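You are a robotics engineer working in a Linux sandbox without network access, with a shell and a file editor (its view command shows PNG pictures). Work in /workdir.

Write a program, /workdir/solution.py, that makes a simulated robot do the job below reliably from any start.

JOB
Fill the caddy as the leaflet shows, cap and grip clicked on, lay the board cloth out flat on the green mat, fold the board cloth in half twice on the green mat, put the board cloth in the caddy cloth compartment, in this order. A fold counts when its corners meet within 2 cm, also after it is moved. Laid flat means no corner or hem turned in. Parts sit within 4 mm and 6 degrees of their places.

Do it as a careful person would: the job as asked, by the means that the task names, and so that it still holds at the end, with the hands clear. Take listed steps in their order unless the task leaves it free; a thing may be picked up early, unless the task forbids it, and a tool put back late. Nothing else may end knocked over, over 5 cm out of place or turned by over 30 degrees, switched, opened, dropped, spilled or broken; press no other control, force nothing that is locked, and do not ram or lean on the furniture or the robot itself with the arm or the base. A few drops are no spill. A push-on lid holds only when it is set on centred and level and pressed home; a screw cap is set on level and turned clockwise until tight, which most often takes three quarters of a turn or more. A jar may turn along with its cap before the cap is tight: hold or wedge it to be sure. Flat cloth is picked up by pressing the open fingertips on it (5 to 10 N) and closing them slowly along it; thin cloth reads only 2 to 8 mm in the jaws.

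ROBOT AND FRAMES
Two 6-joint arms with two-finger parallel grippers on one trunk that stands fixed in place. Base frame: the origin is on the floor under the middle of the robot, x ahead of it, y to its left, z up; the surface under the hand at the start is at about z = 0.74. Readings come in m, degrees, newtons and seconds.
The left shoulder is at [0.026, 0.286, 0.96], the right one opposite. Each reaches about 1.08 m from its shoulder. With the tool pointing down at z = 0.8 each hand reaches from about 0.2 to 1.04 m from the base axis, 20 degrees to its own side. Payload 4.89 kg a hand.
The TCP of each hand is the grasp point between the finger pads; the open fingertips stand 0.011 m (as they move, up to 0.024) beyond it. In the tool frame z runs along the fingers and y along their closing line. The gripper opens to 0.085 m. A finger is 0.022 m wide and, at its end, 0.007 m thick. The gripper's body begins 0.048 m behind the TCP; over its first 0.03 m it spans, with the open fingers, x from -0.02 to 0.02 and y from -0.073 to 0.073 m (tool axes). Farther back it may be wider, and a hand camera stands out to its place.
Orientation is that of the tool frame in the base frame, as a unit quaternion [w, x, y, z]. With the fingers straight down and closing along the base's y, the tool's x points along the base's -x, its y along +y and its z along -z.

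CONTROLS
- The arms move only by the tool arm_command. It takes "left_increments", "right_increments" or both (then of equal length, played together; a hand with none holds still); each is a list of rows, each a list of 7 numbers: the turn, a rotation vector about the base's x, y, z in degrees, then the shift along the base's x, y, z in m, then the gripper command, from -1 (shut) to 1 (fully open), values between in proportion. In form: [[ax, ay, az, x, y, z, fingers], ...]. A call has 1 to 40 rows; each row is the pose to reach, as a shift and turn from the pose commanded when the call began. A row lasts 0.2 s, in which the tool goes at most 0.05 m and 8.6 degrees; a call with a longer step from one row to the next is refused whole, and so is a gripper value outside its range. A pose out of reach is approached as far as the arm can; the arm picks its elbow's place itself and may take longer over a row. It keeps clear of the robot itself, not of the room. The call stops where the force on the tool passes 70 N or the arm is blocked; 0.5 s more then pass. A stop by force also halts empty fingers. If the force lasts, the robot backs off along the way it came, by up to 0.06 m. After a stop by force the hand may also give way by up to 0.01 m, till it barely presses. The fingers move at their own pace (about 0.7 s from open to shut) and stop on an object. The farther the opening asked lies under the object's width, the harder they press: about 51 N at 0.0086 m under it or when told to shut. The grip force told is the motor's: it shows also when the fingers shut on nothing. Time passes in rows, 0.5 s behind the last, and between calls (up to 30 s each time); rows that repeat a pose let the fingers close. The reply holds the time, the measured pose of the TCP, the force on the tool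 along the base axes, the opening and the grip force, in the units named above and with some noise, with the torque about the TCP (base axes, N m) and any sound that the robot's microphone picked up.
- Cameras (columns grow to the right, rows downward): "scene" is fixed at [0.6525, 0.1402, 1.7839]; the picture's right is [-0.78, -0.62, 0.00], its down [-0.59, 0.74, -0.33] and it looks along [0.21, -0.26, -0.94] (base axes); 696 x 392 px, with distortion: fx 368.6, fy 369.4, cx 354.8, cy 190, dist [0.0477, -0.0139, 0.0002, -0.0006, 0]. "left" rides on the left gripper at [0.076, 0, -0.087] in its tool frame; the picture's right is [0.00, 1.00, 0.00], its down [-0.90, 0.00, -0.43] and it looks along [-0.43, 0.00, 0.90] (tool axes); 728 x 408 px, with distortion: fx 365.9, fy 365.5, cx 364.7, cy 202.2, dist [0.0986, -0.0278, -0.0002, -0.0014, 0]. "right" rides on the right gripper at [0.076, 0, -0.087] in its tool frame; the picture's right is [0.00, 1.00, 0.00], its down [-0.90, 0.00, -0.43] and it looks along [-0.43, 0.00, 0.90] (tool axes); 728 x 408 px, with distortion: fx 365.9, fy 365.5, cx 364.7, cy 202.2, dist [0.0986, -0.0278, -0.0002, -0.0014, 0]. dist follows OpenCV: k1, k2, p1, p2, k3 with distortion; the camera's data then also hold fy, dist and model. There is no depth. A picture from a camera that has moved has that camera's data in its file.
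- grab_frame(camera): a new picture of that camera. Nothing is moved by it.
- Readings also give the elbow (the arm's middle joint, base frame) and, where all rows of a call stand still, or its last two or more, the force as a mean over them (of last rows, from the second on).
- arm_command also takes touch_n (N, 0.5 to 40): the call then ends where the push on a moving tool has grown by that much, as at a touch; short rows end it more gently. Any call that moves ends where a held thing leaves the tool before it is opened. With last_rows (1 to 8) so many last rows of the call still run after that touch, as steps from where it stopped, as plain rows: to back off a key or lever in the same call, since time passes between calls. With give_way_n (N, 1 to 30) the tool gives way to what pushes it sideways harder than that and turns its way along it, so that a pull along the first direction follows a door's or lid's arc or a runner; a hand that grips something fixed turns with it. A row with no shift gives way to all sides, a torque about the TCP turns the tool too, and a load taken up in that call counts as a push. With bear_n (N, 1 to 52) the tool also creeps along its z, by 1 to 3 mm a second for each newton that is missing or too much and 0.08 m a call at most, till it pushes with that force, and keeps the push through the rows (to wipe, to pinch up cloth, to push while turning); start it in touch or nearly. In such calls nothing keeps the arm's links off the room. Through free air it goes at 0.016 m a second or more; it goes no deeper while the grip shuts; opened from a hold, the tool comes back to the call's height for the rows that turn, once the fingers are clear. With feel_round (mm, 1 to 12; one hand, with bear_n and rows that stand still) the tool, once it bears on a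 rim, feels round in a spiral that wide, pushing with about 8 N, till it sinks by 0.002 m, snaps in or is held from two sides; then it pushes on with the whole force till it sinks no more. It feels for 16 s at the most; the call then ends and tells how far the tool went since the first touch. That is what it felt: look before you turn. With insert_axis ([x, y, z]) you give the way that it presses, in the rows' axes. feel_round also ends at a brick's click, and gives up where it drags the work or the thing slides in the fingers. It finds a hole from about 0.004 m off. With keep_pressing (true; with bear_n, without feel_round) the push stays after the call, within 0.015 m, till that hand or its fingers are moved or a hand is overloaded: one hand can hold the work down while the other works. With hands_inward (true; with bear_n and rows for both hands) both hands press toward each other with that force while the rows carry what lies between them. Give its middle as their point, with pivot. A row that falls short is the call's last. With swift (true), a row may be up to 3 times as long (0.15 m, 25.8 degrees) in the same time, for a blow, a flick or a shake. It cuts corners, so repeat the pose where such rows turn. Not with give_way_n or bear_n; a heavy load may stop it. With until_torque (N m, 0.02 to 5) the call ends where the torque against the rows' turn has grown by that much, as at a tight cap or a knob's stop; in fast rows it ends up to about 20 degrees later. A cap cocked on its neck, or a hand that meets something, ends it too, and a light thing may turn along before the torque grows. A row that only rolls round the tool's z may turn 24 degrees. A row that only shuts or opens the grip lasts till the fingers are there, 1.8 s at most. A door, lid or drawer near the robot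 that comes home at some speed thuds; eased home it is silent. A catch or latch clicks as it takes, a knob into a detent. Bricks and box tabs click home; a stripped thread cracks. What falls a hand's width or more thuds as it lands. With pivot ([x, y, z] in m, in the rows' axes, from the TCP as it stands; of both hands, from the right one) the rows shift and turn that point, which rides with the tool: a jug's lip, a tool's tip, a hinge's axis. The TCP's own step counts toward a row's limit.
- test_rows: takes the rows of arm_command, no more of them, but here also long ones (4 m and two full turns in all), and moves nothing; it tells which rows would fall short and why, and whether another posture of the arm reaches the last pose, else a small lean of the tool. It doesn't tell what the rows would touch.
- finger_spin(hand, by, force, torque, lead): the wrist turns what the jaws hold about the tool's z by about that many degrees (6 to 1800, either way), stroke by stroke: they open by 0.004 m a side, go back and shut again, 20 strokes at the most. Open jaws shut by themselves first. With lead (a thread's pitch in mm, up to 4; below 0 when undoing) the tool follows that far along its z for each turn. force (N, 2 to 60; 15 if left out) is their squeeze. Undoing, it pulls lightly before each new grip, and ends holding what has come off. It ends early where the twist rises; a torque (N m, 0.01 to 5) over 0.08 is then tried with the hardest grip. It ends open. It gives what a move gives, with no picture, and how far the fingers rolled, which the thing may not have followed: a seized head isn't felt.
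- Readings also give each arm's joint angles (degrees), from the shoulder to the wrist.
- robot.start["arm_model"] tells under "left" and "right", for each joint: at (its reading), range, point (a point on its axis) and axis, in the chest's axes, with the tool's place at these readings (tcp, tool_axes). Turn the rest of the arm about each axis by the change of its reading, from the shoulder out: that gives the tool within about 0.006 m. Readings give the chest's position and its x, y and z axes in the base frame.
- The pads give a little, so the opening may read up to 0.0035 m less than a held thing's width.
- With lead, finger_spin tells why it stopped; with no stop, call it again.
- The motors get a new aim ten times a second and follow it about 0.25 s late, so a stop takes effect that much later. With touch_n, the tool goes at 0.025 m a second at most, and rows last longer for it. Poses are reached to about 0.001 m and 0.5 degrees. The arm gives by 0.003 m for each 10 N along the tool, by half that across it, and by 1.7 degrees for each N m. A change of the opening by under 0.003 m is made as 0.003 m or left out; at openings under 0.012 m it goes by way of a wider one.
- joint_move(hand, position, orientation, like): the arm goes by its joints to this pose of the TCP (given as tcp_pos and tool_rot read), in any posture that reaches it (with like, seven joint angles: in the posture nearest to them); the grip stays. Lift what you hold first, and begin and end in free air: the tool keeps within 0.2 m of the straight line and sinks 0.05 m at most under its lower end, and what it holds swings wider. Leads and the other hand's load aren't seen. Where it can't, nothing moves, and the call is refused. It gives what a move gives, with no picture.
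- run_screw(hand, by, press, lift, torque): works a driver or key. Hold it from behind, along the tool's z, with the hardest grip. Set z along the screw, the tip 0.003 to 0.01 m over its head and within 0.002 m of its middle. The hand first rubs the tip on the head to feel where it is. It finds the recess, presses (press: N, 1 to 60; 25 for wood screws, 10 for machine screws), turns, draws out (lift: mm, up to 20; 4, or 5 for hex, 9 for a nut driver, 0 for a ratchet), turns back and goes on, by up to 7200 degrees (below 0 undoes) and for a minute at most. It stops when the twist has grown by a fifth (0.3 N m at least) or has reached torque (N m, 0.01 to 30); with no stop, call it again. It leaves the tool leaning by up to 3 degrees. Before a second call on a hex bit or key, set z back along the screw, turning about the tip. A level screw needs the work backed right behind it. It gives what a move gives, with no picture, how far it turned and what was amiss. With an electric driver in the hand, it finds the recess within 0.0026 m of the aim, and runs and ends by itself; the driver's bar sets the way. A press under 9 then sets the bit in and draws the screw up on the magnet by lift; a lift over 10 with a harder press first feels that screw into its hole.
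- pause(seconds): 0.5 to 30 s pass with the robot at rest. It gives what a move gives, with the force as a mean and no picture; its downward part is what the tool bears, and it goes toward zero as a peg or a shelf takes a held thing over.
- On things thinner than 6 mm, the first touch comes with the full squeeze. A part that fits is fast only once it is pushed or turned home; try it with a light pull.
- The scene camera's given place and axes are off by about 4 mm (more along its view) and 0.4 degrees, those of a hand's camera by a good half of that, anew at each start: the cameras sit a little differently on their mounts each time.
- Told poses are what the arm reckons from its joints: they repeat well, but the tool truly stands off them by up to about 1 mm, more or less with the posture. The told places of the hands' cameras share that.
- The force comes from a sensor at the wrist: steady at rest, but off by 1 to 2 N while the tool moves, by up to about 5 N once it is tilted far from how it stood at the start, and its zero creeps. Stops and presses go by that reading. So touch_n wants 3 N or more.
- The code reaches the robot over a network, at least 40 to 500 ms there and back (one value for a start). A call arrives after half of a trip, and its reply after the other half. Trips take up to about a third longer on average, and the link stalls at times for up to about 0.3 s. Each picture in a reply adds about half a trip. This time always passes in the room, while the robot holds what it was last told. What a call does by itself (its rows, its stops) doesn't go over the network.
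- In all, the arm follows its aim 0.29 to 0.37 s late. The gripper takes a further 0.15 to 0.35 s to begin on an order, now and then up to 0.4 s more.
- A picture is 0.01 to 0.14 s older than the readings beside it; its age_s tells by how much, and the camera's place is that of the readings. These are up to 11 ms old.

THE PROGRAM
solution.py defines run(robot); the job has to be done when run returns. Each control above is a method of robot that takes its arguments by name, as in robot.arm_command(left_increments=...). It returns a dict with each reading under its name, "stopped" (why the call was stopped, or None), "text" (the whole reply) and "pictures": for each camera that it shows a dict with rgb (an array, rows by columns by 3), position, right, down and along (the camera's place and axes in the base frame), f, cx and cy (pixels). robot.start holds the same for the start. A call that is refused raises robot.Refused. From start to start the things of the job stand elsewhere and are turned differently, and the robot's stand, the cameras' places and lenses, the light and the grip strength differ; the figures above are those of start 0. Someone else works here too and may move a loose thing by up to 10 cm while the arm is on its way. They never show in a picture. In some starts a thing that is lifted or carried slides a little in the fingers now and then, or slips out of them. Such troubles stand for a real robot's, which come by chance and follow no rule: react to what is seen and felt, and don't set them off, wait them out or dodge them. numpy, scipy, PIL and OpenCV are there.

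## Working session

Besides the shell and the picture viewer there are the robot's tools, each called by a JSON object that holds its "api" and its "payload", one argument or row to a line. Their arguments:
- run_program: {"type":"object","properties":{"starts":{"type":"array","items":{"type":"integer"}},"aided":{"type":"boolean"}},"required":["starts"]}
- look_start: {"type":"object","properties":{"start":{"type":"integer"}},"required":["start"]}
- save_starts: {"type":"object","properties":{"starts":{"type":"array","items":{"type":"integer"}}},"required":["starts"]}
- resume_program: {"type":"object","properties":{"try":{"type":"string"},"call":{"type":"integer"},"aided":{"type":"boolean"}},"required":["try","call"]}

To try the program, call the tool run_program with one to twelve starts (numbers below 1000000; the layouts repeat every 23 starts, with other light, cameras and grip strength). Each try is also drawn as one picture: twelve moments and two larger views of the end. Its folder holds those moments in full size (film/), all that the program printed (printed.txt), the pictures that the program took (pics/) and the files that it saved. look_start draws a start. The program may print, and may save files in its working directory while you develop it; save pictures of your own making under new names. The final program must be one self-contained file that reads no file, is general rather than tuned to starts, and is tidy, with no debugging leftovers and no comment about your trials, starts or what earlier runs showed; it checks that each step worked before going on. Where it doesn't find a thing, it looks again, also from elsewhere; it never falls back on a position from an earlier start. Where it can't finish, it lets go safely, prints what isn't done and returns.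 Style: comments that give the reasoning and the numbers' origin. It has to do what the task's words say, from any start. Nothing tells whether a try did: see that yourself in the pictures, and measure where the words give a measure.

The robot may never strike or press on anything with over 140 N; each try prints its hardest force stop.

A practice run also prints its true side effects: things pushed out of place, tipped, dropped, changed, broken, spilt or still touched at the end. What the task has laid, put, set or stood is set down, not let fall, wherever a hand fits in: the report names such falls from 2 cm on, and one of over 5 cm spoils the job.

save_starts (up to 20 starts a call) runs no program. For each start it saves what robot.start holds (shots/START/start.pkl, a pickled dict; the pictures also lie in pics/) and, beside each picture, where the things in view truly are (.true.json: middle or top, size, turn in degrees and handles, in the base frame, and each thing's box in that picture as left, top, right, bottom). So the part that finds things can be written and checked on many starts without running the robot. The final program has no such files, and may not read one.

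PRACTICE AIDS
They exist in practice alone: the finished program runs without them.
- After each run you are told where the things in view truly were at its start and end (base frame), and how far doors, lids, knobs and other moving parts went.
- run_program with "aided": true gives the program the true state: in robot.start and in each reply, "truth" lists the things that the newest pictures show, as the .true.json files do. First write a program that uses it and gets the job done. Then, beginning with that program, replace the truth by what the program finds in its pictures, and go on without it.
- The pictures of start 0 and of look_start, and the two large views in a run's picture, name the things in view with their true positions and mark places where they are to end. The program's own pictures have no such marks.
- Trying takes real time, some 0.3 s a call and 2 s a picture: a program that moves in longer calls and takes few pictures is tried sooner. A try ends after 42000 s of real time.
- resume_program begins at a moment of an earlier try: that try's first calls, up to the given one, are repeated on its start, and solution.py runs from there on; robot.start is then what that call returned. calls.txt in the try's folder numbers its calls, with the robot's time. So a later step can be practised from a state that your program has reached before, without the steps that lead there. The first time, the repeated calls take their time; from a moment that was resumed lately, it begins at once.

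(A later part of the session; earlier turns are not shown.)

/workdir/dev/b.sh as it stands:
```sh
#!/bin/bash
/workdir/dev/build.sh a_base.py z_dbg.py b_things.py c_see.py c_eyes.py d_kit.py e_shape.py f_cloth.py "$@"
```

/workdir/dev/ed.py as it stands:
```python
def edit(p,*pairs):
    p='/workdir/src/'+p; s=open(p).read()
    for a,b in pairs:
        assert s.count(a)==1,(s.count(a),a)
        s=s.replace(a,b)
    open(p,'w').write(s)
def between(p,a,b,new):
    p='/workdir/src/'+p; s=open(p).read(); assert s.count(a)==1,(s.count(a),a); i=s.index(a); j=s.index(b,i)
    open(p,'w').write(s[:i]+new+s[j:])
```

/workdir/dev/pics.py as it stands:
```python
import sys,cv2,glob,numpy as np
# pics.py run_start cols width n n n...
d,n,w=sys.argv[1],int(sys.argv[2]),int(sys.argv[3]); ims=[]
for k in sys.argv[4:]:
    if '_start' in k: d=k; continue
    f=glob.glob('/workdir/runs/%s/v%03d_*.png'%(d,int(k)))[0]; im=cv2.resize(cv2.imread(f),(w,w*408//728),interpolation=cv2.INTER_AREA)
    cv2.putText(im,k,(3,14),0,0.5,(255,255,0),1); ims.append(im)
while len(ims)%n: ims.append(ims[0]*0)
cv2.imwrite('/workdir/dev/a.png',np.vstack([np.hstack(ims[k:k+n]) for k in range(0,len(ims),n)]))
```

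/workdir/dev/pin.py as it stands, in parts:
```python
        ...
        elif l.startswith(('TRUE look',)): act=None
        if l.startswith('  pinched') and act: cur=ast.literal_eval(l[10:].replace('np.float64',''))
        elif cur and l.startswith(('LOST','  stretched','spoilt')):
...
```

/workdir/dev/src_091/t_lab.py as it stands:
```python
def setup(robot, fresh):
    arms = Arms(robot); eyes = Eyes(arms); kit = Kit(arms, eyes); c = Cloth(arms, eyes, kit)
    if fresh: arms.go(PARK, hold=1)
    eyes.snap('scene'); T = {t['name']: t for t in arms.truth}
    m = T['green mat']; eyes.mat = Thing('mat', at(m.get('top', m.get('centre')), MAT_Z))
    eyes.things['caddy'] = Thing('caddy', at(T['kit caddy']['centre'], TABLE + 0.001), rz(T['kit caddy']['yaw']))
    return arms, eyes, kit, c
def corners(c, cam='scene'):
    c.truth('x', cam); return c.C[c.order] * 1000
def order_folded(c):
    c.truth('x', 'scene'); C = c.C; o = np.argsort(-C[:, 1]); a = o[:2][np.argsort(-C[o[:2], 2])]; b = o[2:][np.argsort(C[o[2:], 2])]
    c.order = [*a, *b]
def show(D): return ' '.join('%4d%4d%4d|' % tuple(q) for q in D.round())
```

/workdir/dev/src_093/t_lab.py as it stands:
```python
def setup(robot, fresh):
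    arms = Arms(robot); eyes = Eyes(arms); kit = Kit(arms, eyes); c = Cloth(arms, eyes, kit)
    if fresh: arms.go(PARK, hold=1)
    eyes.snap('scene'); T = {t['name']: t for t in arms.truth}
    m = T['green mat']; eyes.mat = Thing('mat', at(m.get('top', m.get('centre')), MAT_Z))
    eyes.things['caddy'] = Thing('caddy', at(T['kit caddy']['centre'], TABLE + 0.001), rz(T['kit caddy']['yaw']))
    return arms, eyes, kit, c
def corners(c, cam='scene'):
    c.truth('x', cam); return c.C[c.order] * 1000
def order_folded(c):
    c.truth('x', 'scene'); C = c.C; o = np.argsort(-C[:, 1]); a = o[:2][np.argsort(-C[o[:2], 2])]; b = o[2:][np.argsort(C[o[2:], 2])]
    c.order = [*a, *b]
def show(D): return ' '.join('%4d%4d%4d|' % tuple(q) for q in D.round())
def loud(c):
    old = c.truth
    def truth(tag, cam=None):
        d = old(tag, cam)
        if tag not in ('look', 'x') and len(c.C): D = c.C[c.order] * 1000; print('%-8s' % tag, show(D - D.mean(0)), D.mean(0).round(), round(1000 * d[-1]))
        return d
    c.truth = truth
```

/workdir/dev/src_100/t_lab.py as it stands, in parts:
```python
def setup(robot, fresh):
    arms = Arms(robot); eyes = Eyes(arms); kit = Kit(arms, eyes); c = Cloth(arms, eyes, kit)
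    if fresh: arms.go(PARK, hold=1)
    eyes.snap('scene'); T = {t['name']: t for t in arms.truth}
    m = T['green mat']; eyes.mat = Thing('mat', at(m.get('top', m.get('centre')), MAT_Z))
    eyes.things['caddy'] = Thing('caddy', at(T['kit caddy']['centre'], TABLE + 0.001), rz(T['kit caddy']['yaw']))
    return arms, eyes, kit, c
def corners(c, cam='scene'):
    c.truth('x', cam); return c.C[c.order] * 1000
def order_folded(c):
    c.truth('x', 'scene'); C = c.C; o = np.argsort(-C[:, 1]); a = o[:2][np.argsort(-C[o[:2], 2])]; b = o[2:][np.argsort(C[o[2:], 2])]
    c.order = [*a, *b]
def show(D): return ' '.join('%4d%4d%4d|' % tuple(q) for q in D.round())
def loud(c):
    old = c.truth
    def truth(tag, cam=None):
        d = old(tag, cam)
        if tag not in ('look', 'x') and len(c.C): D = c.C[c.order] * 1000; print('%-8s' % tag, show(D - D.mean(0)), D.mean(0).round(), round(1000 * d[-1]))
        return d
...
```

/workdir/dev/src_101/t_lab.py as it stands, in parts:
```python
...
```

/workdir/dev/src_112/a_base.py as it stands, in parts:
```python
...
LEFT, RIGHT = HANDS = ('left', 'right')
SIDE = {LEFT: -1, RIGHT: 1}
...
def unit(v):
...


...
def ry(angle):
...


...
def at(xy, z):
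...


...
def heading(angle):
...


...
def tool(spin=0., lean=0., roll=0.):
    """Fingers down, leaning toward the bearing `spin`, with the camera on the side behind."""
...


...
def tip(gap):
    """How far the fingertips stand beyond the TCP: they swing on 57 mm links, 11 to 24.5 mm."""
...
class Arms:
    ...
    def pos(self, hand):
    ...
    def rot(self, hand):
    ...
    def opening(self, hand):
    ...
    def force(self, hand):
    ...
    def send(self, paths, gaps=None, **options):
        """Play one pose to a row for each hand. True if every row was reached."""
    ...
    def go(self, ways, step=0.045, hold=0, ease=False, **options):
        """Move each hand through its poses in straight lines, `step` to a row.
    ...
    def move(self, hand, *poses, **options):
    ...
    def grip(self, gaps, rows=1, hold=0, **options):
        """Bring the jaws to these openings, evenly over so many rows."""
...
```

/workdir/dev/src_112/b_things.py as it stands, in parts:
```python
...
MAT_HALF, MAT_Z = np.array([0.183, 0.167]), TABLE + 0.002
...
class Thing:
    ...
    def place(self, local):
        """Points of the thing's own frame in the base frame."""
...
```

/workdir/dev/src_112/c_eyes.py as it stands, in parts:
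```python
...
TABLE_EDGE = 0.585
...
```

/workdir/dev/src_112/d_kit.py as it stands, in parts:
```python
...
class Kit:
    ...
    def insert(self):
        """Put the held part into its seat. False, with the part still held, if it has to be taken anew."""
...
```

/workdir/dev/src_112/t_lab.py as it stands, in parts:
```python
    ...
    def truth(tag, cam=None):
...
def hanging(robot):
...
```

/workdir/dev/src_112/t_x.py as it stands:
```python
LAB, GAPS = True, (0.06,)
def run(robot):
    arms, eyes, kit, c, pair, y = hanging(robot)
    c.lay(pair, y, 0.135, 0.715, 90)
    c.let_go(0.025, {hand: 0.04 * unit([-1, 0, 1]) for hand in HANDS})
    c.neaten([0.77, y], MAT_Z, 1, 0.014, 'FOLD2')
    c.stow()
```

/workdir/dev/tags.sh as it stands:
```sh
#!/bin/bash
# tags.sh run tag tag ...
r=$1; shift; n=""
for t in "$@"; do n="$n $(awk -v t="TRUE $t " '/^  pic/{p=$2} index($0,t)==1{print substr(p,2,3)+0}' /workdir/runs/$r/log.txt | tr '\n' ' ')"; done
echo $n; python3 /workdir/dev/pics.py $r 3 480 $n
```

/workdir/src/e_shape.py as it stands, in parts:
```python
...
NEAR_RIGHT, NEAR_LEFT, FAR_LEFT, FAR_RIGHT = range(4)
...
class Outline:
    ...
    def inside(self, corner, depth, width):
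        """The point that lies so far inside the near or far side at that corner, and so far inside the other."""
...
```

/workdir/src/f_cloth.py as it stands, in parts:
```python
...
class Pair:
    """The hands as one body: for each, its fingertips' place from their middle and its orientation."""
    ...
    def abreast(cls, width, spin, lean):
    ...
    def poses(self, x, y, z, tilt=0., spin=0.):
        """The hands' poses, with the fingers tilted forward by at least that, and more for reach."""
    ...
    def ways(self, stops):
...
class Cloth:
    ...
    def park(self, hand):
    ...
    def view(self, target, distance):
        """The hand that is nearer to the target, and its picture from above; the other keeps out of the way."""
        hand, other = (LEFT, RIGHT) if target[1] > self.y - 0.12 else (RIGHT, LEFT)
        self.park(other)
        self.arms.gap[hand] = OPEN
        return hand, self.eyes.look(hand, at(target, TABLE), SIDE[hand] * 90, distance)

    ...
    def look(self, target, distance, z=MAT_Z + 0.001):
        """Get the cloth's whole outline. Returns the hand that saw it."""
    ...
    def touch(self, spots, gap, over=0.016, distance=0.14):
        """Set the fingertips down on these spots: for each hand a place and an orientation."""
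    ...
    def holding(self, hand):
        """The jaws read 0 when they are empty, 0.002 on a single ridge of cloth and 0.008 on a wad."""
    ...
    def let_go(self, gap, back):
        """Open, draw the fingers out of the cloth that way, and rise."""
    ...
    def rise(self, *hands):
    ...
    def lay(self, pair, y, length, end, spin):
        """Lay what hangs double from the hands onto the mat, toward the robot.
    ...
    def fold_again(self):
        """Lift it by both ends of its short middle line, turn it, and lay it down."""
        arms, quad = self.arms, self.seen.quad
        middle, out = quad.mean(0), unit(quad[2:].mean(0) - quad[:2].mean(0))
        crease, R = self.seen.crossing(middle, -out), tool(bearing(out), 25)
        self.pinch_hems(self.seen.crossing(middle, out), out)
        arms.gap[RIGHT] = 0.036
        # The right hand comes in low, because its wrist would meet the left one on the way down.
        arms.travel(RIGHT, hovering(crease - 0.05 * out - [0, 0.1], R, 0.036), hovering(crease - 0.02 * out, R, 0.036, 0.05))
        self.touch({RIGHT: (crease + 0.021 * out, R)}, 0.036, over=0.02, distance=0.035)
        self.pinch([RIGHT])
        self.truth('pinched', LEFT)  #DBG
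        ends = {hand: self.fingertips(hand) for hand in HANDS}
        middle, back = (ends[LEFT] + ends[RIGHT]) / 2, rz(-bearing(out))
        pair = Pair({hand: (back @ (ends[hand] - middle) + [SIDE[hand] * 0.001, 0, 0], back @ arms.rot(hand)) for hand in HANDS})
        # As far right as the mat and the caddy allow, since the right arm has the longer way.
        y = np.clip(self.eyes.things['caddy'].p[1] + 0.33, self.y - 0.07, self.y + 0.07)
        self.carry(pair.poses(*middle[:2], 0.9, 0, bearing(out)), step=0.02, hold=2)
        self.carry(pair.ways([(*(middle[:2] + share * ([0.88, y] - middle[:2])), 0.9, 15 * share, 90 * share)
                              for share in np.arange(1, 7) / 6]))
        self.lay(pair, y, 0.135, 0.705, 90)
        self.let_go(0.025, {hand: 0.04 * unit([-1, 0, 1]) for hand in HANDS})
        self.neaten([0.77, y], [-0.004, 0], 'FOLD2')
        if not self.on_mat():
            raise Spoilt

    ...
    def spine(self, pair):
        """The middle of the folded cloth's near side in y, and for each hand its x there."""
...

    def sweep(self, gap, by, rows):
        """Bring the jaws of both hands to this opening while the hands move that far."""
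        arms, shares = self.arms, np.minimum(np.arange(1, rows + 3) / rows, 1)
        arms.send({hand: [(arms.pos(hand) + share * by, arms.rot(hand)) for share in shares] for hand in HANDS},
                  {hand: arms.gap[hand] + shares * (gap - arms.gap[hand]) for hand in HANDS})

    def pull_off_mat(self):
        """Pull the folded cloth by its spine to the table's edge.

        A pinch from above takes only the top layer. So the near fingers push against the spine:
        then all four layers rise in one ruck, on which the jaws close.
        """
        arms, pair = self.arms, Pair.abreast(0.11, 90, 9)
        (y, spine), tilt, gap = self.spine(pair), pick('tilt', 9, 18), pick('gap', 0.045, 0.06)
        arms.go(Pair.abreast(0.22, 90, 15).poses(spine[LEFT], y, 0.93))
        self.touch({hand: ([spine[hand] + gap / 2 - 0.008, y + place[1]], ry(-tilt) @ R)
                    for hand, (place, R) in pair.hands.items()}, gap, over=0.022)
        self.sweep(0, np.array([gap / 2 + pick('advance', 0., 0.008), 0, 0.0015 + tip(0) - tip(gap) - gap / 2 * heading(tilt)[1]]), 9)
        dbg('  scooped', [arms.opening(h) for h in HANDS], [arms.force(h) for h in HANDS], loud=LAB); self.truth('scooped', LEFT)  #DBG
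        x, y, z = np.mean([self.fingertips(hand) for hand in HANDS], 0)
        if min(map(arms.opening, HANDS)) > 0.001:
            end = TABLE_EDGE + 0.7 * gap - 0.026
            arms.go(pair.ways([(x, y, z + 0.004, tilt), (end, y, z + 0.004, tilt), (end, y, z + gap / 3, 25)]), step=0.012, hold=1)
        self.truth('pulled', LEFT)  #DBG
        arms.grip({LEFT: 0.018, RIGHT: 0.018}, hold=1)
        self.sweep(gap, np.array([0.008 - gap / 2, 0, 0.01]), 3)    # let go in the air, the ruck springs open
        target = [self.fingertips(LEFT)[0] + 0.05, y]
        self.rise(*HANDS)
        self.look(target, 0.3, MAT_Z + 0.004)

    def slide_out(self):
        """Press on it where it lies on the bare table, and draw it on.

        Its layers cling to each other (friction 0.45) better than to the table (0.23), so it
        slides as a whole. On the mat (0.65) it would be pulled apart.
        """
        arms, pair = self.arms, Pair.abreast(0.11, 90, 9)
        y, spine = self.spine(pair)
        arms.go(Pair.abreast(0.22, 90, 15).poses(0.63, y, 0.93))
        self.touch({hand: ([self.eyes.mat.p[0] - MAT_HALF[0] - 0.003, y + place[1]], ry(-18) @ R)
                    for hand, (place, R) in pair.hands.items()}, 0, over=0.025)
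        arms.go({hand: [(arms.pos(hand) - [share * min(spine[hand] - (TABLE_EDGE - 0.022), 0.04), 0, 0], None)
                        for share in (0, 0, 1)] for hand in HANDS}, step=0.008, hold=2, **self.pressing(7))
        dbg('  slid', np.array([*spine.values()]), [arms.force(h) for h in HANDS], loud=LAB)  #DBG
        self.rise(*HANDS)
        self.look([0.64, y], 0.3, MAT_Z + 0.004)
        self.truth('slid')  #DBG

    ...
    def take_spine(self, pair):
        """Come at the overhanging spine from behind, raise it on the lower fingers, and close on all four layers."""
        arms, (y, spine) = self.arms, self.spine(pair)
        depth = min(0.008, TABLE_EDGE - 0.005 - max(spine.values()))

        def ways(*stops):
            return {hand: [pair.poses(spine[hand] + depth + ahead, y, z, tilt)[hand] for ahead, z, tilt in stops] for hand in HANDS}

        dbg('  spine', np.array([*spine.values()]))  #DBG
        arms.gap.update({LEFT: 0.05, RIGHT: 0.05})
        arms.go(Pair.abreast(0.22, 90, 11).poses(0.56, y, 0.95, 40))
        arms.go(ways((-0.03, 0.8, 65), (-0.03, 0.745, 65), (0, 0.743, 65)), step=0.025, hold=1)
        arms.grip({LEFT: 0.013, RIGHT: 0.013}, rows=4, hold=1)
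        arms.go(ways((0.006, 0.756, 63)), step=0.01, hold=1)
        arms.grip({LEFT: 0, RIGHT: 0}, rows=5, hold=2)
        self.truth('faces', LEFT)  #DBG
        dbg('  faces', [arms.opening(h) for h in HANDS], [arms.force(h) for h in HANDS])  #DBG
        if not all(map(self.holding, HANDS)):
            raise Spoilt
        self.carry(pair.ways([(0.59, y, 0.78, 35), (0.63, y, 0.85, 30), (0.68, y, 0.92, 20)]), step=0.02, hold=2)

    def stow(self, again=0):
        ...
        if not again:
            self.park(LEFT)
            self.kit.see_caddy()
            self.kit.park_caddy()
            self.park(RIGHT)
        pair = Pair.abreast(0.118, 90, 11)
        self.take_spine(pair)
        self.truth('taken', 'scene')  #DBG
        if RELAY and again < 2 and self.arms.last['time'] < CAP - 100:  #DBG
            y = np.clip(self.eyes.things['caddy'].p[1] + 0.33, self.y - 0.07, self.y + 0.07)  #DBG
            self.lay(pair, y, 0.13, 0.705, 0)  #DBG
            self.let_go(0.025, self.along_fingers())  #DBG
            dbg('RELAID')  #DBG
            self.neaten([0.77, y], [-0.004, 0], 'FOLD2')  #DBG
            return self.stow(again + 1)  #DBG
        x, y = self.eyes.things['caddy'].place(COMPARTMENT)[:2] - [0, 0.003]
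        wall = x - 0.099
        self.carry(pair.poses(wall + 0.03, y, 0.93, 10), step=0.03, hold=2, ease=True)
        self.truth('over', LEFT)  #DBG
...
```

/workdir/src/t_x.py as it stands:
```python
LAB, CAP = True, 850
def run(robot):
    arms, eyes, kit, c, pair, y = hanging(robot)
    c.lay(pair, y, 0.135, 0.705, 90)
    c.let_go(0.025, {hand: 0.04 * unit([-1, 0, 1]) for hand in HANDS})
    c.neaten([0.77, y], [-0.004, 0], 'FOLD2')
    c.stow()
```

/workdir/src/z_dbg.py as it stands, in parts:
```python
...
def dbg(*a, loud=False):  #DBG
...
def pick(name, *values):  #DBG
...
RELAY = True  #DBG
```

{"api": "resume_program", "payload": {
  "try": "101_start158",
  "call": 290,
  "aided": true
}}

```text
start 158: the program ran to its end; ended at 651 s after 42 calls; force stops 0; side effects: none; picture: runs/122_start158/film.png
truly, at the start (base frame, m): kit caddy middle [0.876, -0.032, 0.76], turned -152.0 degrees; kit pen middle [0.945, -0.428, 0.812], turned -90.0 degrees; kit pen middle [0.945, -0.336, 0.812], turned -90.0 degrees; kit pen middle [0.945, -0.474, 0.812], turned -90.0 degrees; kit pen middle [0.945, -0.382, 0.812], turned -90.0 degrees; cleaner bottle middle [1.022, -0.536, 0.798], turned -98.0 degrees; eraser pad middle [0.681, -0.345, 0.751], turned 91.0 degrees; spray cap middle [0.875, -0.475, 0.755], turned 24.0 degrees; eraser grip middle [0.797, -0.384, 0.751], turned 154.0 degrees; board cloth middle [0.835, 0.378, 0.76], its own corners [[0.767, 0.287, 0.741], [0.861, 0.357, 0.741], [0.846, 0.514, 0.741], [0.879, 0.317, 0.75]], 21% lying open; green mat top [0.835, 0.108, 0.742], turned -90.0 degrees; caddy cloth compartment top [0.852, 0.015, 0.747], turned -152.0 degrees
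truly, at the end (base frame, m): kit caddy middle [0.754, -0.293, 0.758], turned -90.0 degrees; kit pen middle [0.888, -0.246, 0.812], turned 42.0 degrees; kit pen middle [0.888, -0.282, 0.812], turned -1.0 degrees; kit pen middle [0.889, -0.318, 0.812], turned -7.0 degrees; cleaner bottle middle [0.859, -0.366, 0.803], turned -7.0 degrees; eraser pad middle [0.836, -0.258, 0.782], turned 90.0 degrees; spray cap middle [0.859, -0.366, 0.851], turned 108.0 degrees; eraser grip middle [0.836, -0.258, 0.797], turned -90.0 degrees; board cloth middle [0.787, 0.017, 0.747], its own corners [[0.825, 0.107, 0.747], [0.822, 0.106, 0.743], [0.829, 0.108, 0.744], [0.831, 0.106, 0.746]], 25% lying open; green mat top [0.835, 0.108, 0.742], turned -90.0 degrees; caddy cloth compartment top [0.702, -0.294, 0.744], turned -90.0 degrees; leaflet middle [1.178, -0.089, 0.873], turned -85.0 degrees
turned    -12  -3   0|   -4   3  -4|   -2  -3  -4|   18   4   8| [982. 106. 774.] 31
laid       -5  -2  -3|    3   1  -1|    4  -1   1|   -3   3   2| [851. 112. 746.] 10
FOLD2      -5  -2  -3|    3   1  -1|    4  -1   1|   -3   3   3| [851. 112. 746.] 10
PUSH 0.04
pushed     -4  -2  -2|    3   2   0|    3  -2   1|   -3   2   2| [848. 112. 745.] 8
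[0.764]
pushed     -2   0  -2|    4   2   0|    2  -2   1|   -4   0   2| [844. 112. 745.] 7
[0.77]
pushed     -2   2  -3|    2   2  -3|    4  -2   3|   -3  -2   4| [836. 108. 746.] 9
[0.773]
pushed     -4   0  -2|    2   1  -1|    4  -1   1|   -2   1   2| [840. 110. 745.] 9
after      -4   0  -2|    2   1  -1|    4  -1   1|   -2   1   2| [840. 110. 745.] 9
[[-4.0, -11.0], [13.0, -25.0]]
PUSH 0.02
pushed     -4   0  -2|    3   1  -1|    4  -1   1|   -3   1   2| [839. 110. 745.] 9
[0.769]
pushed     -3   0  -2|    3   2  -2|    4  -2   1|   -3   0   2| [831. 108. 745.] 8
[0.773]
pushed     -3   0  -2|    2   2  -2|    4   0   1|   -2  -2   3| [823. 104. 745.] 8
[0.773]
pushed     -5  -1  -2|    2   1  -1|    4  -1   1|   -2   0   2| [827. 107. 745.] 9
after      -5  -1  -2|    2   1  -1|    4  -1   1|   -2   0   2| [827. 107. 745.] 9
[[20.0, -28.0], [0.0, -31.0]]
```

```bash
cd /workdir && dev/tags.sh 122_start158 pushed after
```

```text
5 6 7 8 10 11 12 13 9 14
```

View /workdir/dev/a.png

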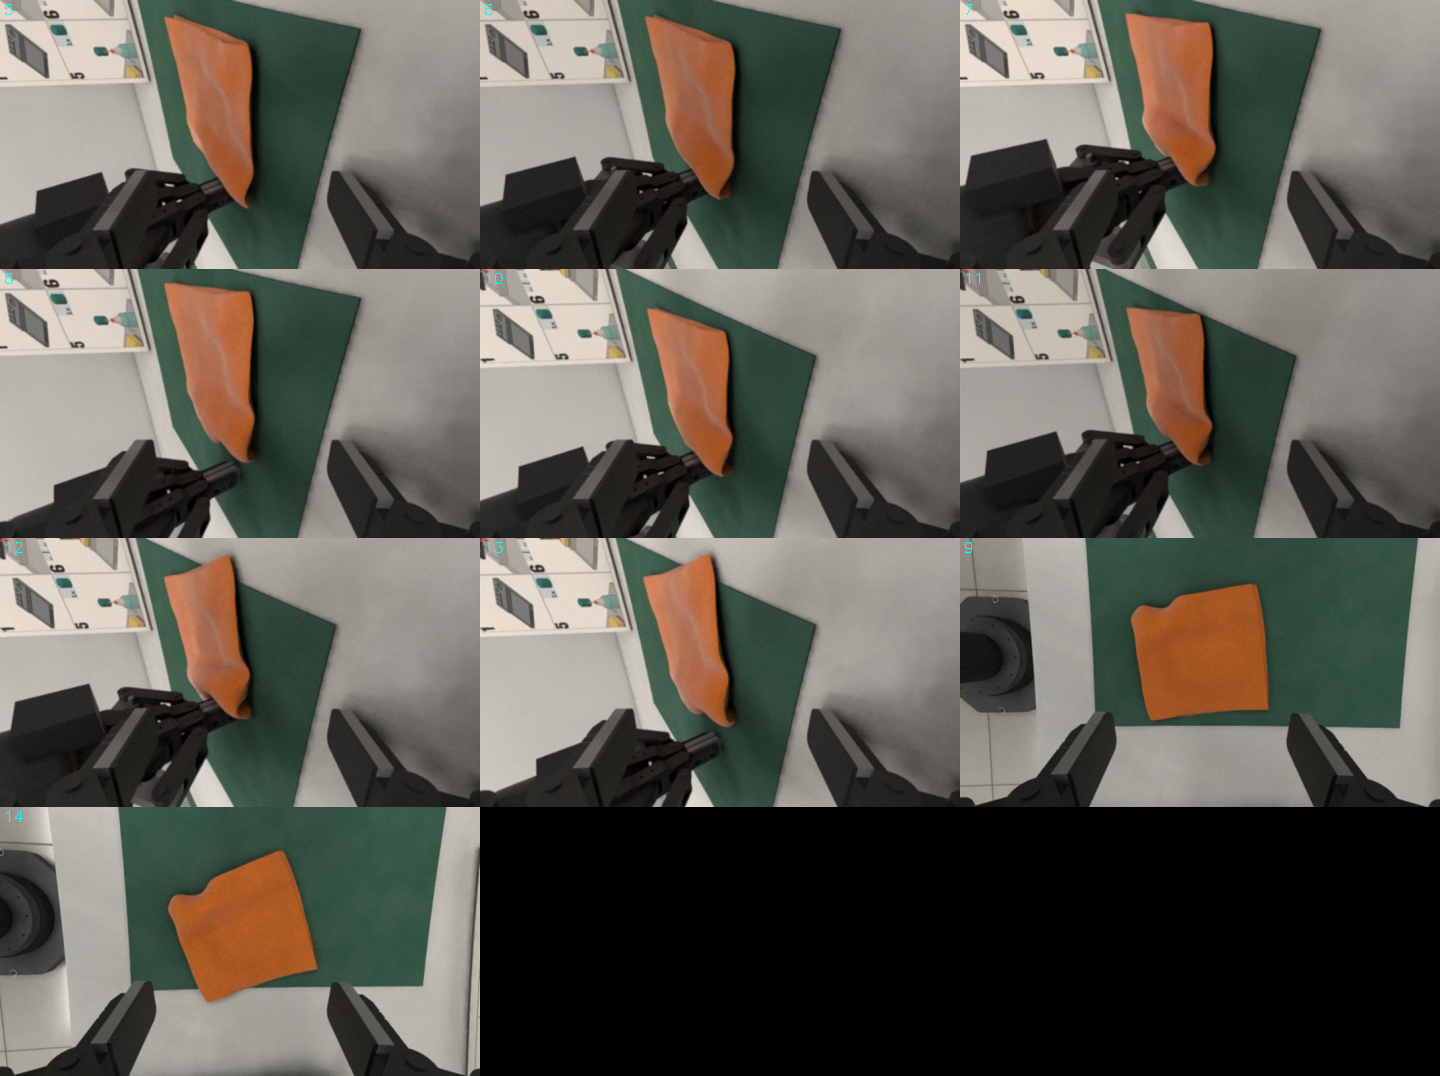

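```bash
cd /workdir && cat > src/t_y.py <<'E'
LAB = True
def scoop(c, hands, inside, gap, roll, d):
    arms, quad = c.arms, c.seen.quad
    print('SCOOP', hands, inside, gap, roll, d)
    corner = {LEFT: NEAR_LEFT, RIGHT: NEAR_RIGHT}
    spots = {hand: (c.seen.inside(corner[hand], inside, gap / 2 - 0.007), tool(0, 0, -SIDE[hand] * -roll)) for hand in hands}
    if LEFT not in hands: c.park(LEFT)
    else: arms.go(Pair.abreast(0.3, 45, 15).poses(*quad[:2].mean(0), 0.95))
    c.touch(spots, gap, over=0.022)
    rows = 8; shares = np.minimum(np.arange(1, rows + 4) / rows, 1); up = 0.0015 + tip(0) - tip(gap) - gap / 2 * heading(roll)[1]
    arms.send({h: [(arms.pos(h) + s * np.array([0, SIDE[h] * gap / 2, up]), arms.rot(h)) for s in shares] for h in hands}, {h: gap * (1 - shares) for h in hands})
    print([arms.opening(h) for h in hands], [arms.force(h) for h in hands]); c.truth('scooped', RIGHT)
    arms.go({h: [(arms.pos(h) + by, None) for by in ([0, 0, 0.005], at(d, 0.005), at(d, 0.015))] for h in hands}, step=0.01, hold=1)
    c.truth('pulled', RIGHT)
    arms.grip({h: gap for h in hands}, rows=2, hold=1)
    c.rise(*hands)
    c.look(c.seen.middle + d, 0.3, MAT_Z + 0.004); c.truth('after'); print((1000 * (c.seen.quad[:2] - quad[:2])).round().tolist())
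def run(robot):
    arms, eyes, kit, c, pair, y = hanging(robot)
    c.lay(pair, y, 0.135, 0.76, 90)
    c.let_go(0.025, {hand: 0.04 * unit([-1, 0, 1]) for hand in HANDS})
    c.look([0.83, y], 0.3, MAT_Z + 0.004); c.truth('FOLD2')
    scoop(c, [RIGHT], 0.016, 0.045, 12, [-0.04, 0])
    scoop(c, HANDS, 0.016, 0.045, 15, [-0.04, 0])
    scoop(c, HANDS, 0.016, 0.032, 15, [-0.04, 0])
E
dev/b.sh t_lab.py t_y.py
```

```text
2494 ../solution.py
```

{"api": "resume_program", "payload": {
  "try": "101_start158",
  "call": 290,
  "aided": true
}}

```text
start 158: the program ran to its end; ended at 676 s after 48 calls; force stops 0; side effects: none; picture: runs/123_start158/film.png
truly, at the start (base frame, m): kit caddy middle [0.876, -0.032, 0.76], turned -152.0 degrees; kit pen middle [0.945, -0.428, 0.812], turned -90.0 degrees; kit pen middle [0.945, -0.336, 0.812], turned -90.0 degrees; kit pen middle [0.945, -0.474, 0.812], turned -90.0 degrees; kit pen middle [0.945, -0.382, 0.812], turned -90.0 degrees; cleaner bottle middle [1.022, -0.536, 0.798], turned -98.0 degrees; eraser pad middle [0.681, -0.345, 0.751], turned 91.0 degrees; spray cap middle [0.875, -0.475, 0.755], turned 24.0 degrees; eraser grip middle [0.797, -0.384, 0.751], turned 154.0 degrees; board cloth middle [0.835, 0.378, 0.76], its own corners [[0.767, 0.287, 0.741], [0.861, 0.357, 0.741], [0.846, 0.514, 0.741], [0.879, 0.317, 0.75]], 21% lying open; green mat top [0.835, 0.108, 0.742], turned -90.0 degrees; caddy cloth compartment top [0.852, 0.015, 0.747], turned -152.0 degrees
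truly, at the end (base frame, m): kit caddy middle [0.754, -0.293, 0.758], turned -90.0 degrees; kit pen middle [0.887, -0.21, 0.812], turned 23.0 degrees; kit pen middle [0.888, -0.246, 0.812], turned 42.0 degrees; kit pen middle [0.888, -0.282, 0.812], turned -1.0 degrees; kit pen middle [0.889, -0.318, 0.812], turned -7.0 degrees; cleaner bottle middle [0.859, -0.366, 0.803], turned -7.0 degrees; eraser pad middle [0.836, -0.258, 0.782], turned 90.0 degrees; spray cap middle [0.859, -0.366, 0.851], turned 108.0 degrees; eraser grip middle [0.836, -0.258, 0.797], turned -90.0 degrees; board cloth middle [0.718, 0.043, 0.748], its own corners [[0.794, 0.097, 0.749], [0.796, 0.092, 0.743], [0.807, 0.09, 0.746], [0.803, 0.089, 0.748]], 24% lying open; green mat top [0.835, 0.108, 0.742], turned -90.0 degrees; caddy cloth compartment top [0.702, -0.294, 0.744], turned -90.0 degrees
turned    -12  -3   0|   -4   3  -4|   -2  -3  -4|   18   4   8| [982. 106. 774.] 31
laid       -4  -3  -3|    3   1  -1|    4   0   1|   -3   3   3| [890. 112. 746.] 9
FOLD2      -4  -4  -3|    3   1  -1|    4  -1   1|   -3   3   3| [890. 113. 746.] 9
SCOOP ['right'] 0.016 0.045 12 [-0.04, 0]
[0.0043] [array([-0.86, -3.51,  8.18])]
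scooped    -4  -4  -3|    3   0  -1|    4   0   1|   -3   4   2| [891. 112. 746.] 9
pulled     -2   1  -3|    4   0  -1|    2  -4   2|   -4   3   3| [888.  91. 746.] 10
after      -2   1  -3|    4   0  -1|    2  -4   2|   -4   3   3| [888.  91. 746.] 10
[[-36.0, 27.0], [5.0, 20.0]]
SCOOP ('left', 'right') 0.016 0.045 15 [-0.04, 0]
[0.0052, 0.0032] [array([ 0.98, 14.42,  3.55]), array([ -4.18, -11.01,   6.49])]
scooped     0  -1  -6|    7  -2  -4|    2  -3  -3|   -8   5  12| [882.  93. 749.] 23
pulled     -1   0  -8|    7  -2  -6|    1  -2  -4|   -8   4  18| [841.  94. 750.] 28
after      -2   0  -3|    6  -1  -1|    2  -3   2|   -6   5   3| [843.  94. 746.] 14
[[-41.0, 12.0], [-41.0, -7.0]]
SCOOP ('left', 'right') 0.016 0.032 15 [-0.04, 0]
[0.0061, 0.0052] [array([1.23, 3.95, 4.57]), array([-1.93, -1.91,  3.6 ])]
scooped    -4  -1  -4|    8  -2  -2|    4  -3   1|   -7   6   5| [840.  96. 747.] 18
pulled     -3   0  -4|    8  -2  -2|    3  -2   0|   -7   6   8| [799.  92. 748.] 20
after      -4   0  -4|    7  -2   0|    3  -3   2|   -6   5   2| [800.  92. 746.] 15
[[-43.0, 3.0], [-38.0, -2.0]]
```

```bash
cd /workdir && dev/tags.sh 123_start158 scooped pulled after
```

```text
5 8 11 6 9 12 7 10 13
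```

View /workdir/dev/a.png

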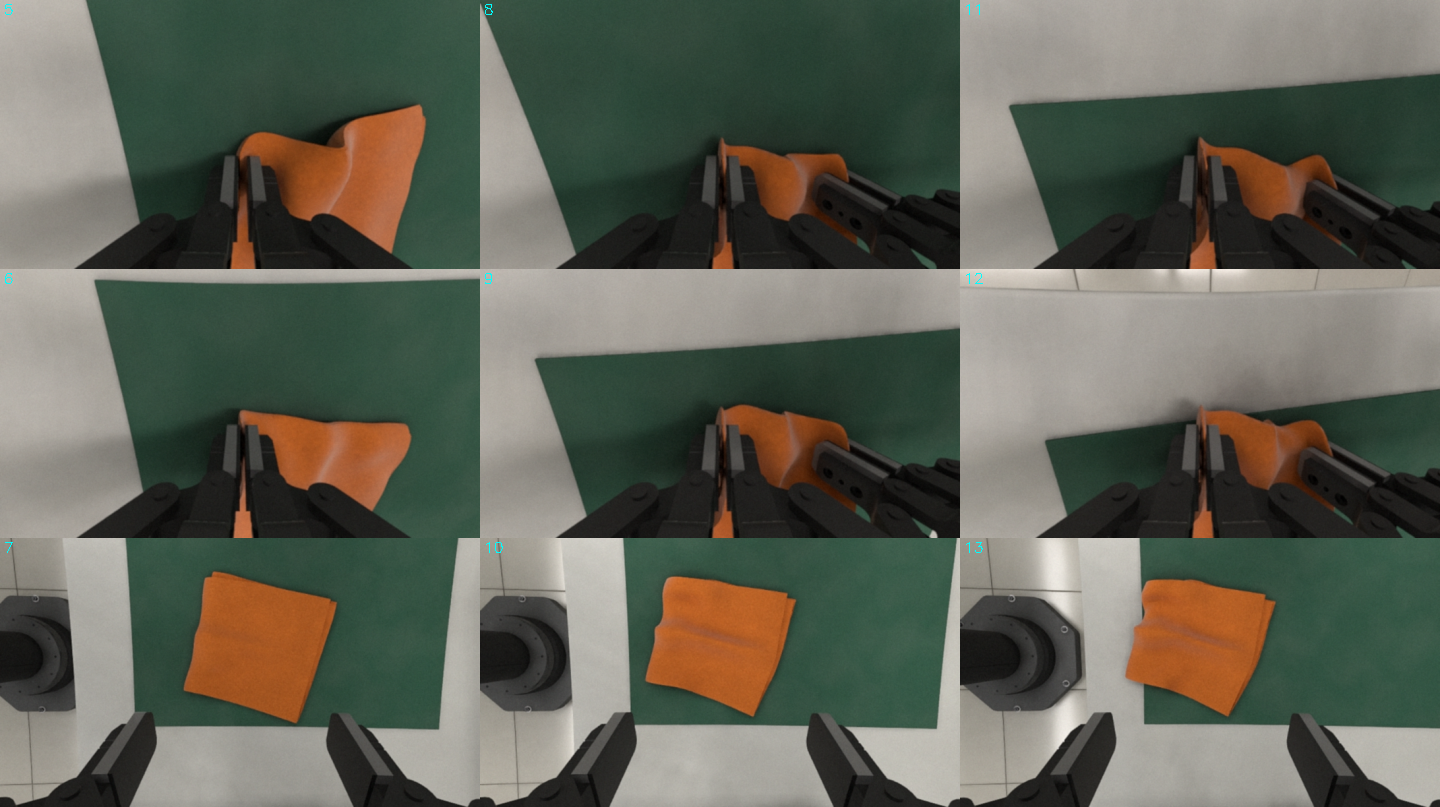

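```bash
cd /workdir && python - <<'E'
import sys; sys.path.insert(0,'dev')
from ed import *
between('f_cloth.py',"    def sweep(self","    def slide_out(self",'''    def pull_off_mat(self):
        """Pull the folded cloth along its diagonal, by the corner where both creases meet.

        Only there are all four layers tied together. One finger pushes against the corner's side
        while the other stands still on top, so that it rises in a ruck between them.
        """
        arms, gap, roll = self.arms, pick('gap', 0.036, 0.046), 12
        xy, R = self.seen.inside(NEAR_RIGHT, pick('inside', 0.01, 0.016), gap / 2 - 0.007), tool(0, 0, roll)
        self.park(LEFT)
        self.touch({RIGHT: (xy, R)}, gap, over=0.022)
        push = np.array([0, gap / 2 - 0.003, 0.002 + tip(0) - tip(gap) - gap / 2 * heading(roll)[1]])
        shares = np.minimum(np.arange(1, 12) / 8, 1)
        arms.send({RIGHT: [(arms.pos(RIGHT) + share * push, R) for share in shares]}, {RIGHT: gap * (1 - shares)})
        dbg('  scooped', [arms.opening(RIGHT)], arms.force(RIGHT), loud=LAB); self.truth('scooped', RIGHT)  #DBG
        way = (TABLE_EDGE - 0.02 - self.seen.quad[NEAR_RIGHT, 0]) * np.array([1, 0.85]) * self.holding(RIGHT)
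        arms.move(RIGHT, *[(arms.pos(RIGHT) + at(share * way, up), R) for share, up in ((0, 0.005), (1, 0.005), (1, 0.015))],
                  step=0.012, hold=1)
        self.truth('pulled', RIGHT)  #DBG
        arms.grip({RIGHT: 0.05}, rows=2, hold=1)    # let go in the air, the ruck springs open
        self.rise(RIGHT)
        self.look(self.seen.middle + way, 0.3, MAT_Z + 0.004)
        self.truth('let'); dbg('  let', self.seen.quad[:2].ravel(), loud=LAB)  #DBG

''')
edit('f_cloth.py',
("([self.eyes.mat.p[0] - MAT_HALF[0] - 0.003, y + place[1]], ry(-18) @ R)","([min(spine[hand] + 0.04, self.eyes.mat.p[0] - MAT_HALF[0] - 0.006), y + place[1]], ry(-18) @ R)"),
("""        arms.grip({LEFT: 0.013, RIGHT: 0.013}, rows=4, hold=1)
        arms.go(ways((0.006, 0.756, 63)), step=0.01, hold=1)
        arms.grip({LEFT: 0, RIGHT: 0}, rows=5, hold=2)
""","""        for tilt in (63, 45, 68):   # the spine's round back can prop the jaws open, but not at every tilt
            arms.grip({LEFT: 0.014, RIGHT: 0.014}, rows=3, hold=1)
            arms.go(ways((0.006, 0.756, tilt)), step=0.01, hold=1)
            arms.grip({LEFT: 0, RIGHT: 0}, rows=3, hold=4)
            if max(map(arms.opening, HANDS)) < 0.0055:
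                break
            dbg('PROPPED', [arms.opening(h) for h in HANDS], loud=LAB)  #DBG
"""),
("self.lay(pair, y, 0.135, 0.705, 90)","self.lay(pair, y, 0.135, 0.69, 90)"),
("self.lay(pair, y, 0.13, 0.705, 0)  #DBG","self.lay(pair, y, 0.13, 0.69, 0)  #DBG"),
("p[1] + 0.33, self.y - 0.07, self.y + 0.07)  #DBG","p[1] + 0.37, self.y - 0.07, self.y + 0.07)  #DBG"),
("p[1] + 0.33, self.y - 0.07, self.y + 0.07)\n","p[1] + 0.37, self.y - 0.07, self.y + 0.07)\n"),
("if target[1] > self.y - 0.12 else","if target[1] > min(self.y - 0.12, -0.07) else"),
("again < 2","again < RELAY"),
)
E
sed -i 's/^RELAY = .*/RELAY = 2  #DBG/' src/z_dbg.py
sed -i 's/y, 0.135, 0.705, 90/y + 0.04, 0.135, 0.69, 90/; s/True, 850/True, 1250/' src/t_x.py; dev/b.sh t_lab.py t_x.py
```

```text
2473 ../solution.py
```

{"api": "resume_program", "payload": {
  "try": "101_start158",
  "call": 290,
  "aided": true
}}

```text
start 158: the program ran to its end; ended at 1091 s after 213 calls; force stops 0; side effects: none; picture: runs/124_start158/film.png
truly, at the start (base frame, m): kit caddy middle [0.876, -0.032, 0.76], turned -152.0 degrees; kit pen middle [0.945, -0.428, 0.812], turned -90.0 degrees; kit pen middle [0.945, -0.336, 0.812], turned -90.0 degrees; kit pen middle [0.945, -0.474, 0.812], turned -90.0 degrees; kit pen middle [0.945, -0.382, 0.812], turned -90.0 degrees; cleaner bottle middle [1.022, -0.536, 0.798], turned -98.0 degrees; eraser pad middle [0.681, -0.345, 0.751], turned 91.0 degrees; spray cap middle [0.875, -0.475, 0.755], turned 24.0 degrees; eraser grip middle [0.797, -0.384, 0.751], turned 154.0 degrees; board cloth middle [0.835, 0.378, 0.76], its own corners [[0.767, 0.287, 0.741], [0.861, 0.357, 0.741], [0.846, 0.514, 0.741], [0.879, 0.317, 0.75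]], 21% lying open; green mat top [0.835, 0.108, 0.742], turned -90.0 degrees; caddy cloth compartment top [0.852, 0.015, 0.747], turned -152.0 degrees
truly, at the end (base frame, m): kit caddy middle [0.754, -0.293, 0.758], turned -90.0 degrees; kit pen middle [0.888, -0.21, 0.812], turned 23.0 degrees; kit pen middle [0.888, -0.246, 0.812], turned 42.0 degrees; kit pen middle [0.888, -0.282, 0.812], turned -1.0 degrees; kit pen middle [0.889, -0.318, 0.812], turned -7.0 degrees; cleaner bottle middle [0.859, -0.366, 0.803], turned -7.0 degrees; eraser pad middle [0.836, -0.258, 0.782], turned 90.0 degrees; spray cap middle [0.859, -0.366, 0.851], turned 108.0 degrees; eraser grip middle [0.836, -0.258, 0.797], turned -90.0 degrees; board cloth middle [0.717, -0.292, 0.747], its own corners [[0.651, -0.221, 0.745], [0.649, -0.219, 0.751], [0.646, -0.219, 0.747], [0.647, -0.222, 0.746]], 27% lying open; green mat top [0.835, 0.108, 0.742], turned -90.0 degrees; caddy cloth compartment top [0.702, -0.294, 0.744], turned -90.0 degrees
| [827. 151. 746.] 9
pulled     -2   4  -4|    2   2  -2|    2  -2   2|   -2  -4   3| [716.  56. 747.] 11
let        -2   4  -4|    2   1  -2|    2  -3   2|   -2  -3   3| [716.  56. 747.] 10
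  let [ 0.5566 -0.0677  0.5715  0.0724]
edge       -2   4  -4|    2   1  -2|    2  -3   2|   -2  -3   3| [716.  56. 747.] 10
edge 804 est 10 [-6 -9  4] [150 149] true 10
edge       -7   4  -3|    2   0  -2|    3  -2   2|    1  -2   3| [721.  56. 746.] 13
edge 831 est 14 [  1 -10   0] [152 148] true 13
  slid [0.5742 0.5582] [array([ 1.62, -0.2 ,  7.92]), array([-2.21,  0.77,  7.86])]
slid       -4   1  -3|    2   1  -1|    2  -2   2|    0  -1   3| [712.  66. 746.] 8
faces      -4   1  -3|    2   1  -1|    2  -2   2|    0  -1   3| [712.  66. 746.] 8
taken      -8  -1   1|   -4   1  -4|    0  -1  -2|   14   0   5| [686.  70. 782.] 22
hung       -8   0  -1|   -5   2  -5|   -2  -2  -2|   14   1   8| [983. 148. 766.] 24
laid1      -4   0  -4|    0   2  -2|    4  -2   2|    0   0   3| [826. 150. 747.] 9
FOLD2      -4   0  -4|    0   2  -2|    4  -2   2|    0   0   3| [826. 150. 747.] 9
FOLD2 915 est 14 [-2  1  0] [153 149] true 9
  scooped [0.0035] [ 1.15 -1.98  8.23]
scooped    -4   3  -4|    1   4  -2|    3  -4   3|   -1  -4   4| [827. 146. 747.] 12
pulled     -1   9  -5|    3   8  -3|    2  -7   3|   -5 -10   4| [724.  48. 748.] 21
let        -1   8  -5|    3   8  -3|    2  -8   3|   -5 -10   4| [724.  48. 748.] 21
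  let [ 0.5687 -0.0745  0.5803  0.0659]
  slid [0.5787 0.5697] [array([1.77, 0.37, 6.84]), array([0.99, 0.58, 7.15])]
slid       -2   8  -5|    2   8  -3|    2  -8   3|   -4  -9   4| [710.  56. 748.] 19
edge       -2   8  -5|    2   8  -3|    2  -8   3|   -4  -9   4| [710.  56. 748.] 19
edge 982 est 20 [ -8 -18   5] [150 159] true 19
edge       -4   4  -4|    2   6  -2|    4  -6   2|   -1  -4   2| [712.  60. 746.] 14
edge 1009 est 12 [ -6 -12   1] [150 153] true 14
edge       -7   0  -3|   -1   2  -1|    6  -3   2|    3   0   2| [715.  64. 746.] 14
edge 1036 est 12 [0 1 1] [151 148] true 14
faces      -6   0  -3|    0   2  -1|    6  -3   2|    2   1   2| [714.  64. 746.] 13
taken      -8  -2   2|   -3   1  -3|    1   0  -2|   10   1   2| [681.  61. 786.] 18
over       -9  -2   2|   -3   0  -3|    1   0  -2|   10   1   2| [ 639. -225.  795.] 19
dragged    -3  -2   2|   -2   2   0|    0  -2  -1|    4   0  -2| [ 638. -222.  747.] 8
STOWED      1   1   4|   -2   1   0|   -1  -2  -1|    3  -1  -2| [ 648. -220.  747.] 7
STOWED 1091 est 15 [-1  0  0] [153 150] true 7
```

```bash
cd /workdir && grep 'PICK' runs/124_start158/log.txt | tr '\n' ' '; grep -vE "^(taken|hung|laid|faces|turned)" runs/124_start158/printed.txt | head -22| cut -c1-170 | sed 's/np.float64//g'
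```

```text
PICK gap 0.0360 PICK inside 0.0160 PICK gap 0.0460 PICK inside 0.0160 PICK gap 0.0360 PICK inside 0.0100 FOLD2      -5  -2  -3|    3   1  -1|    4  -2   2|   -3   3   3| [820. 153. 746.] 10
FOLD2 601 est 15 [-8  2  3] [157 150] true 10
  scooped [0.0032] [-0.48 -4.22 11.02]
scooped    -5  -2  -3|    3   1  -1|    4  -2   2|   -3   3   3| [820. 153. 746.] 10
pulled      1   2  -4|    3   0  -2|    2  -4   2|   -6   2   2| [717.  60. 746.] 10
let         1   2  -4|    3   0  -2|    2  -4   2|   -5   2   2| [717.  60. 746.] 9
  let [ 0.5687 -0.0793  0.5725  0.0631]
edge        1   2  -4|    3   0  -2|    2  -4   2|   -5   2   2| [717.  60. 746.] 9
edge 645 est 11 [-9  0  5] [149 150] true 9
edge       -4   5  -2|   -2   3  -2|    4  -4   2|    2  -3   2| [722.  57. 746.] 13
edge 673 est 13 [ 1 -9  1] [151 150] true 13
  slid [0.5757 0.5681] [array([1.46, 0.9 , 6.45]), array([1.46, 0.13, 6.51])]
slid       -4   4  -2|   -1   2  -2|    4  -3   2|    2  -3   2| [711.  64. 746.] 11
FOLD2      -2   1  -3|    0   0  -2|    2  -2   3|    0   1   3| [824. 156. 746.] 8
FOLD2 759 est 14 [1 1 1] [152 149] true 8
  scooped [0.0029] [-1.71 -1.16  5.99]
scooped    -4   3  -3|    1   1  -2|    3  -2   1|   -1  -1   3| [827. 151. 746.] 9
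pulled     -2   4  -4|    2   2  -2|    2  -2   2|   -2  -4   3| [716.  56. 747.] 11
let        -2   4  -4|    2   1  -2|    2  -3   2|   -2  -3   3| [716.  56. 747.] 10
  let [ 0.5566 -0.0677  0.5715  0.0724]
edge       -2   4  -4|    2   1  -2|    2  -3   2|   -2  -3   3| [716.  56. 747.] 10
edge 804 est 10 [-6 -9  4] [150 149] true 10
```

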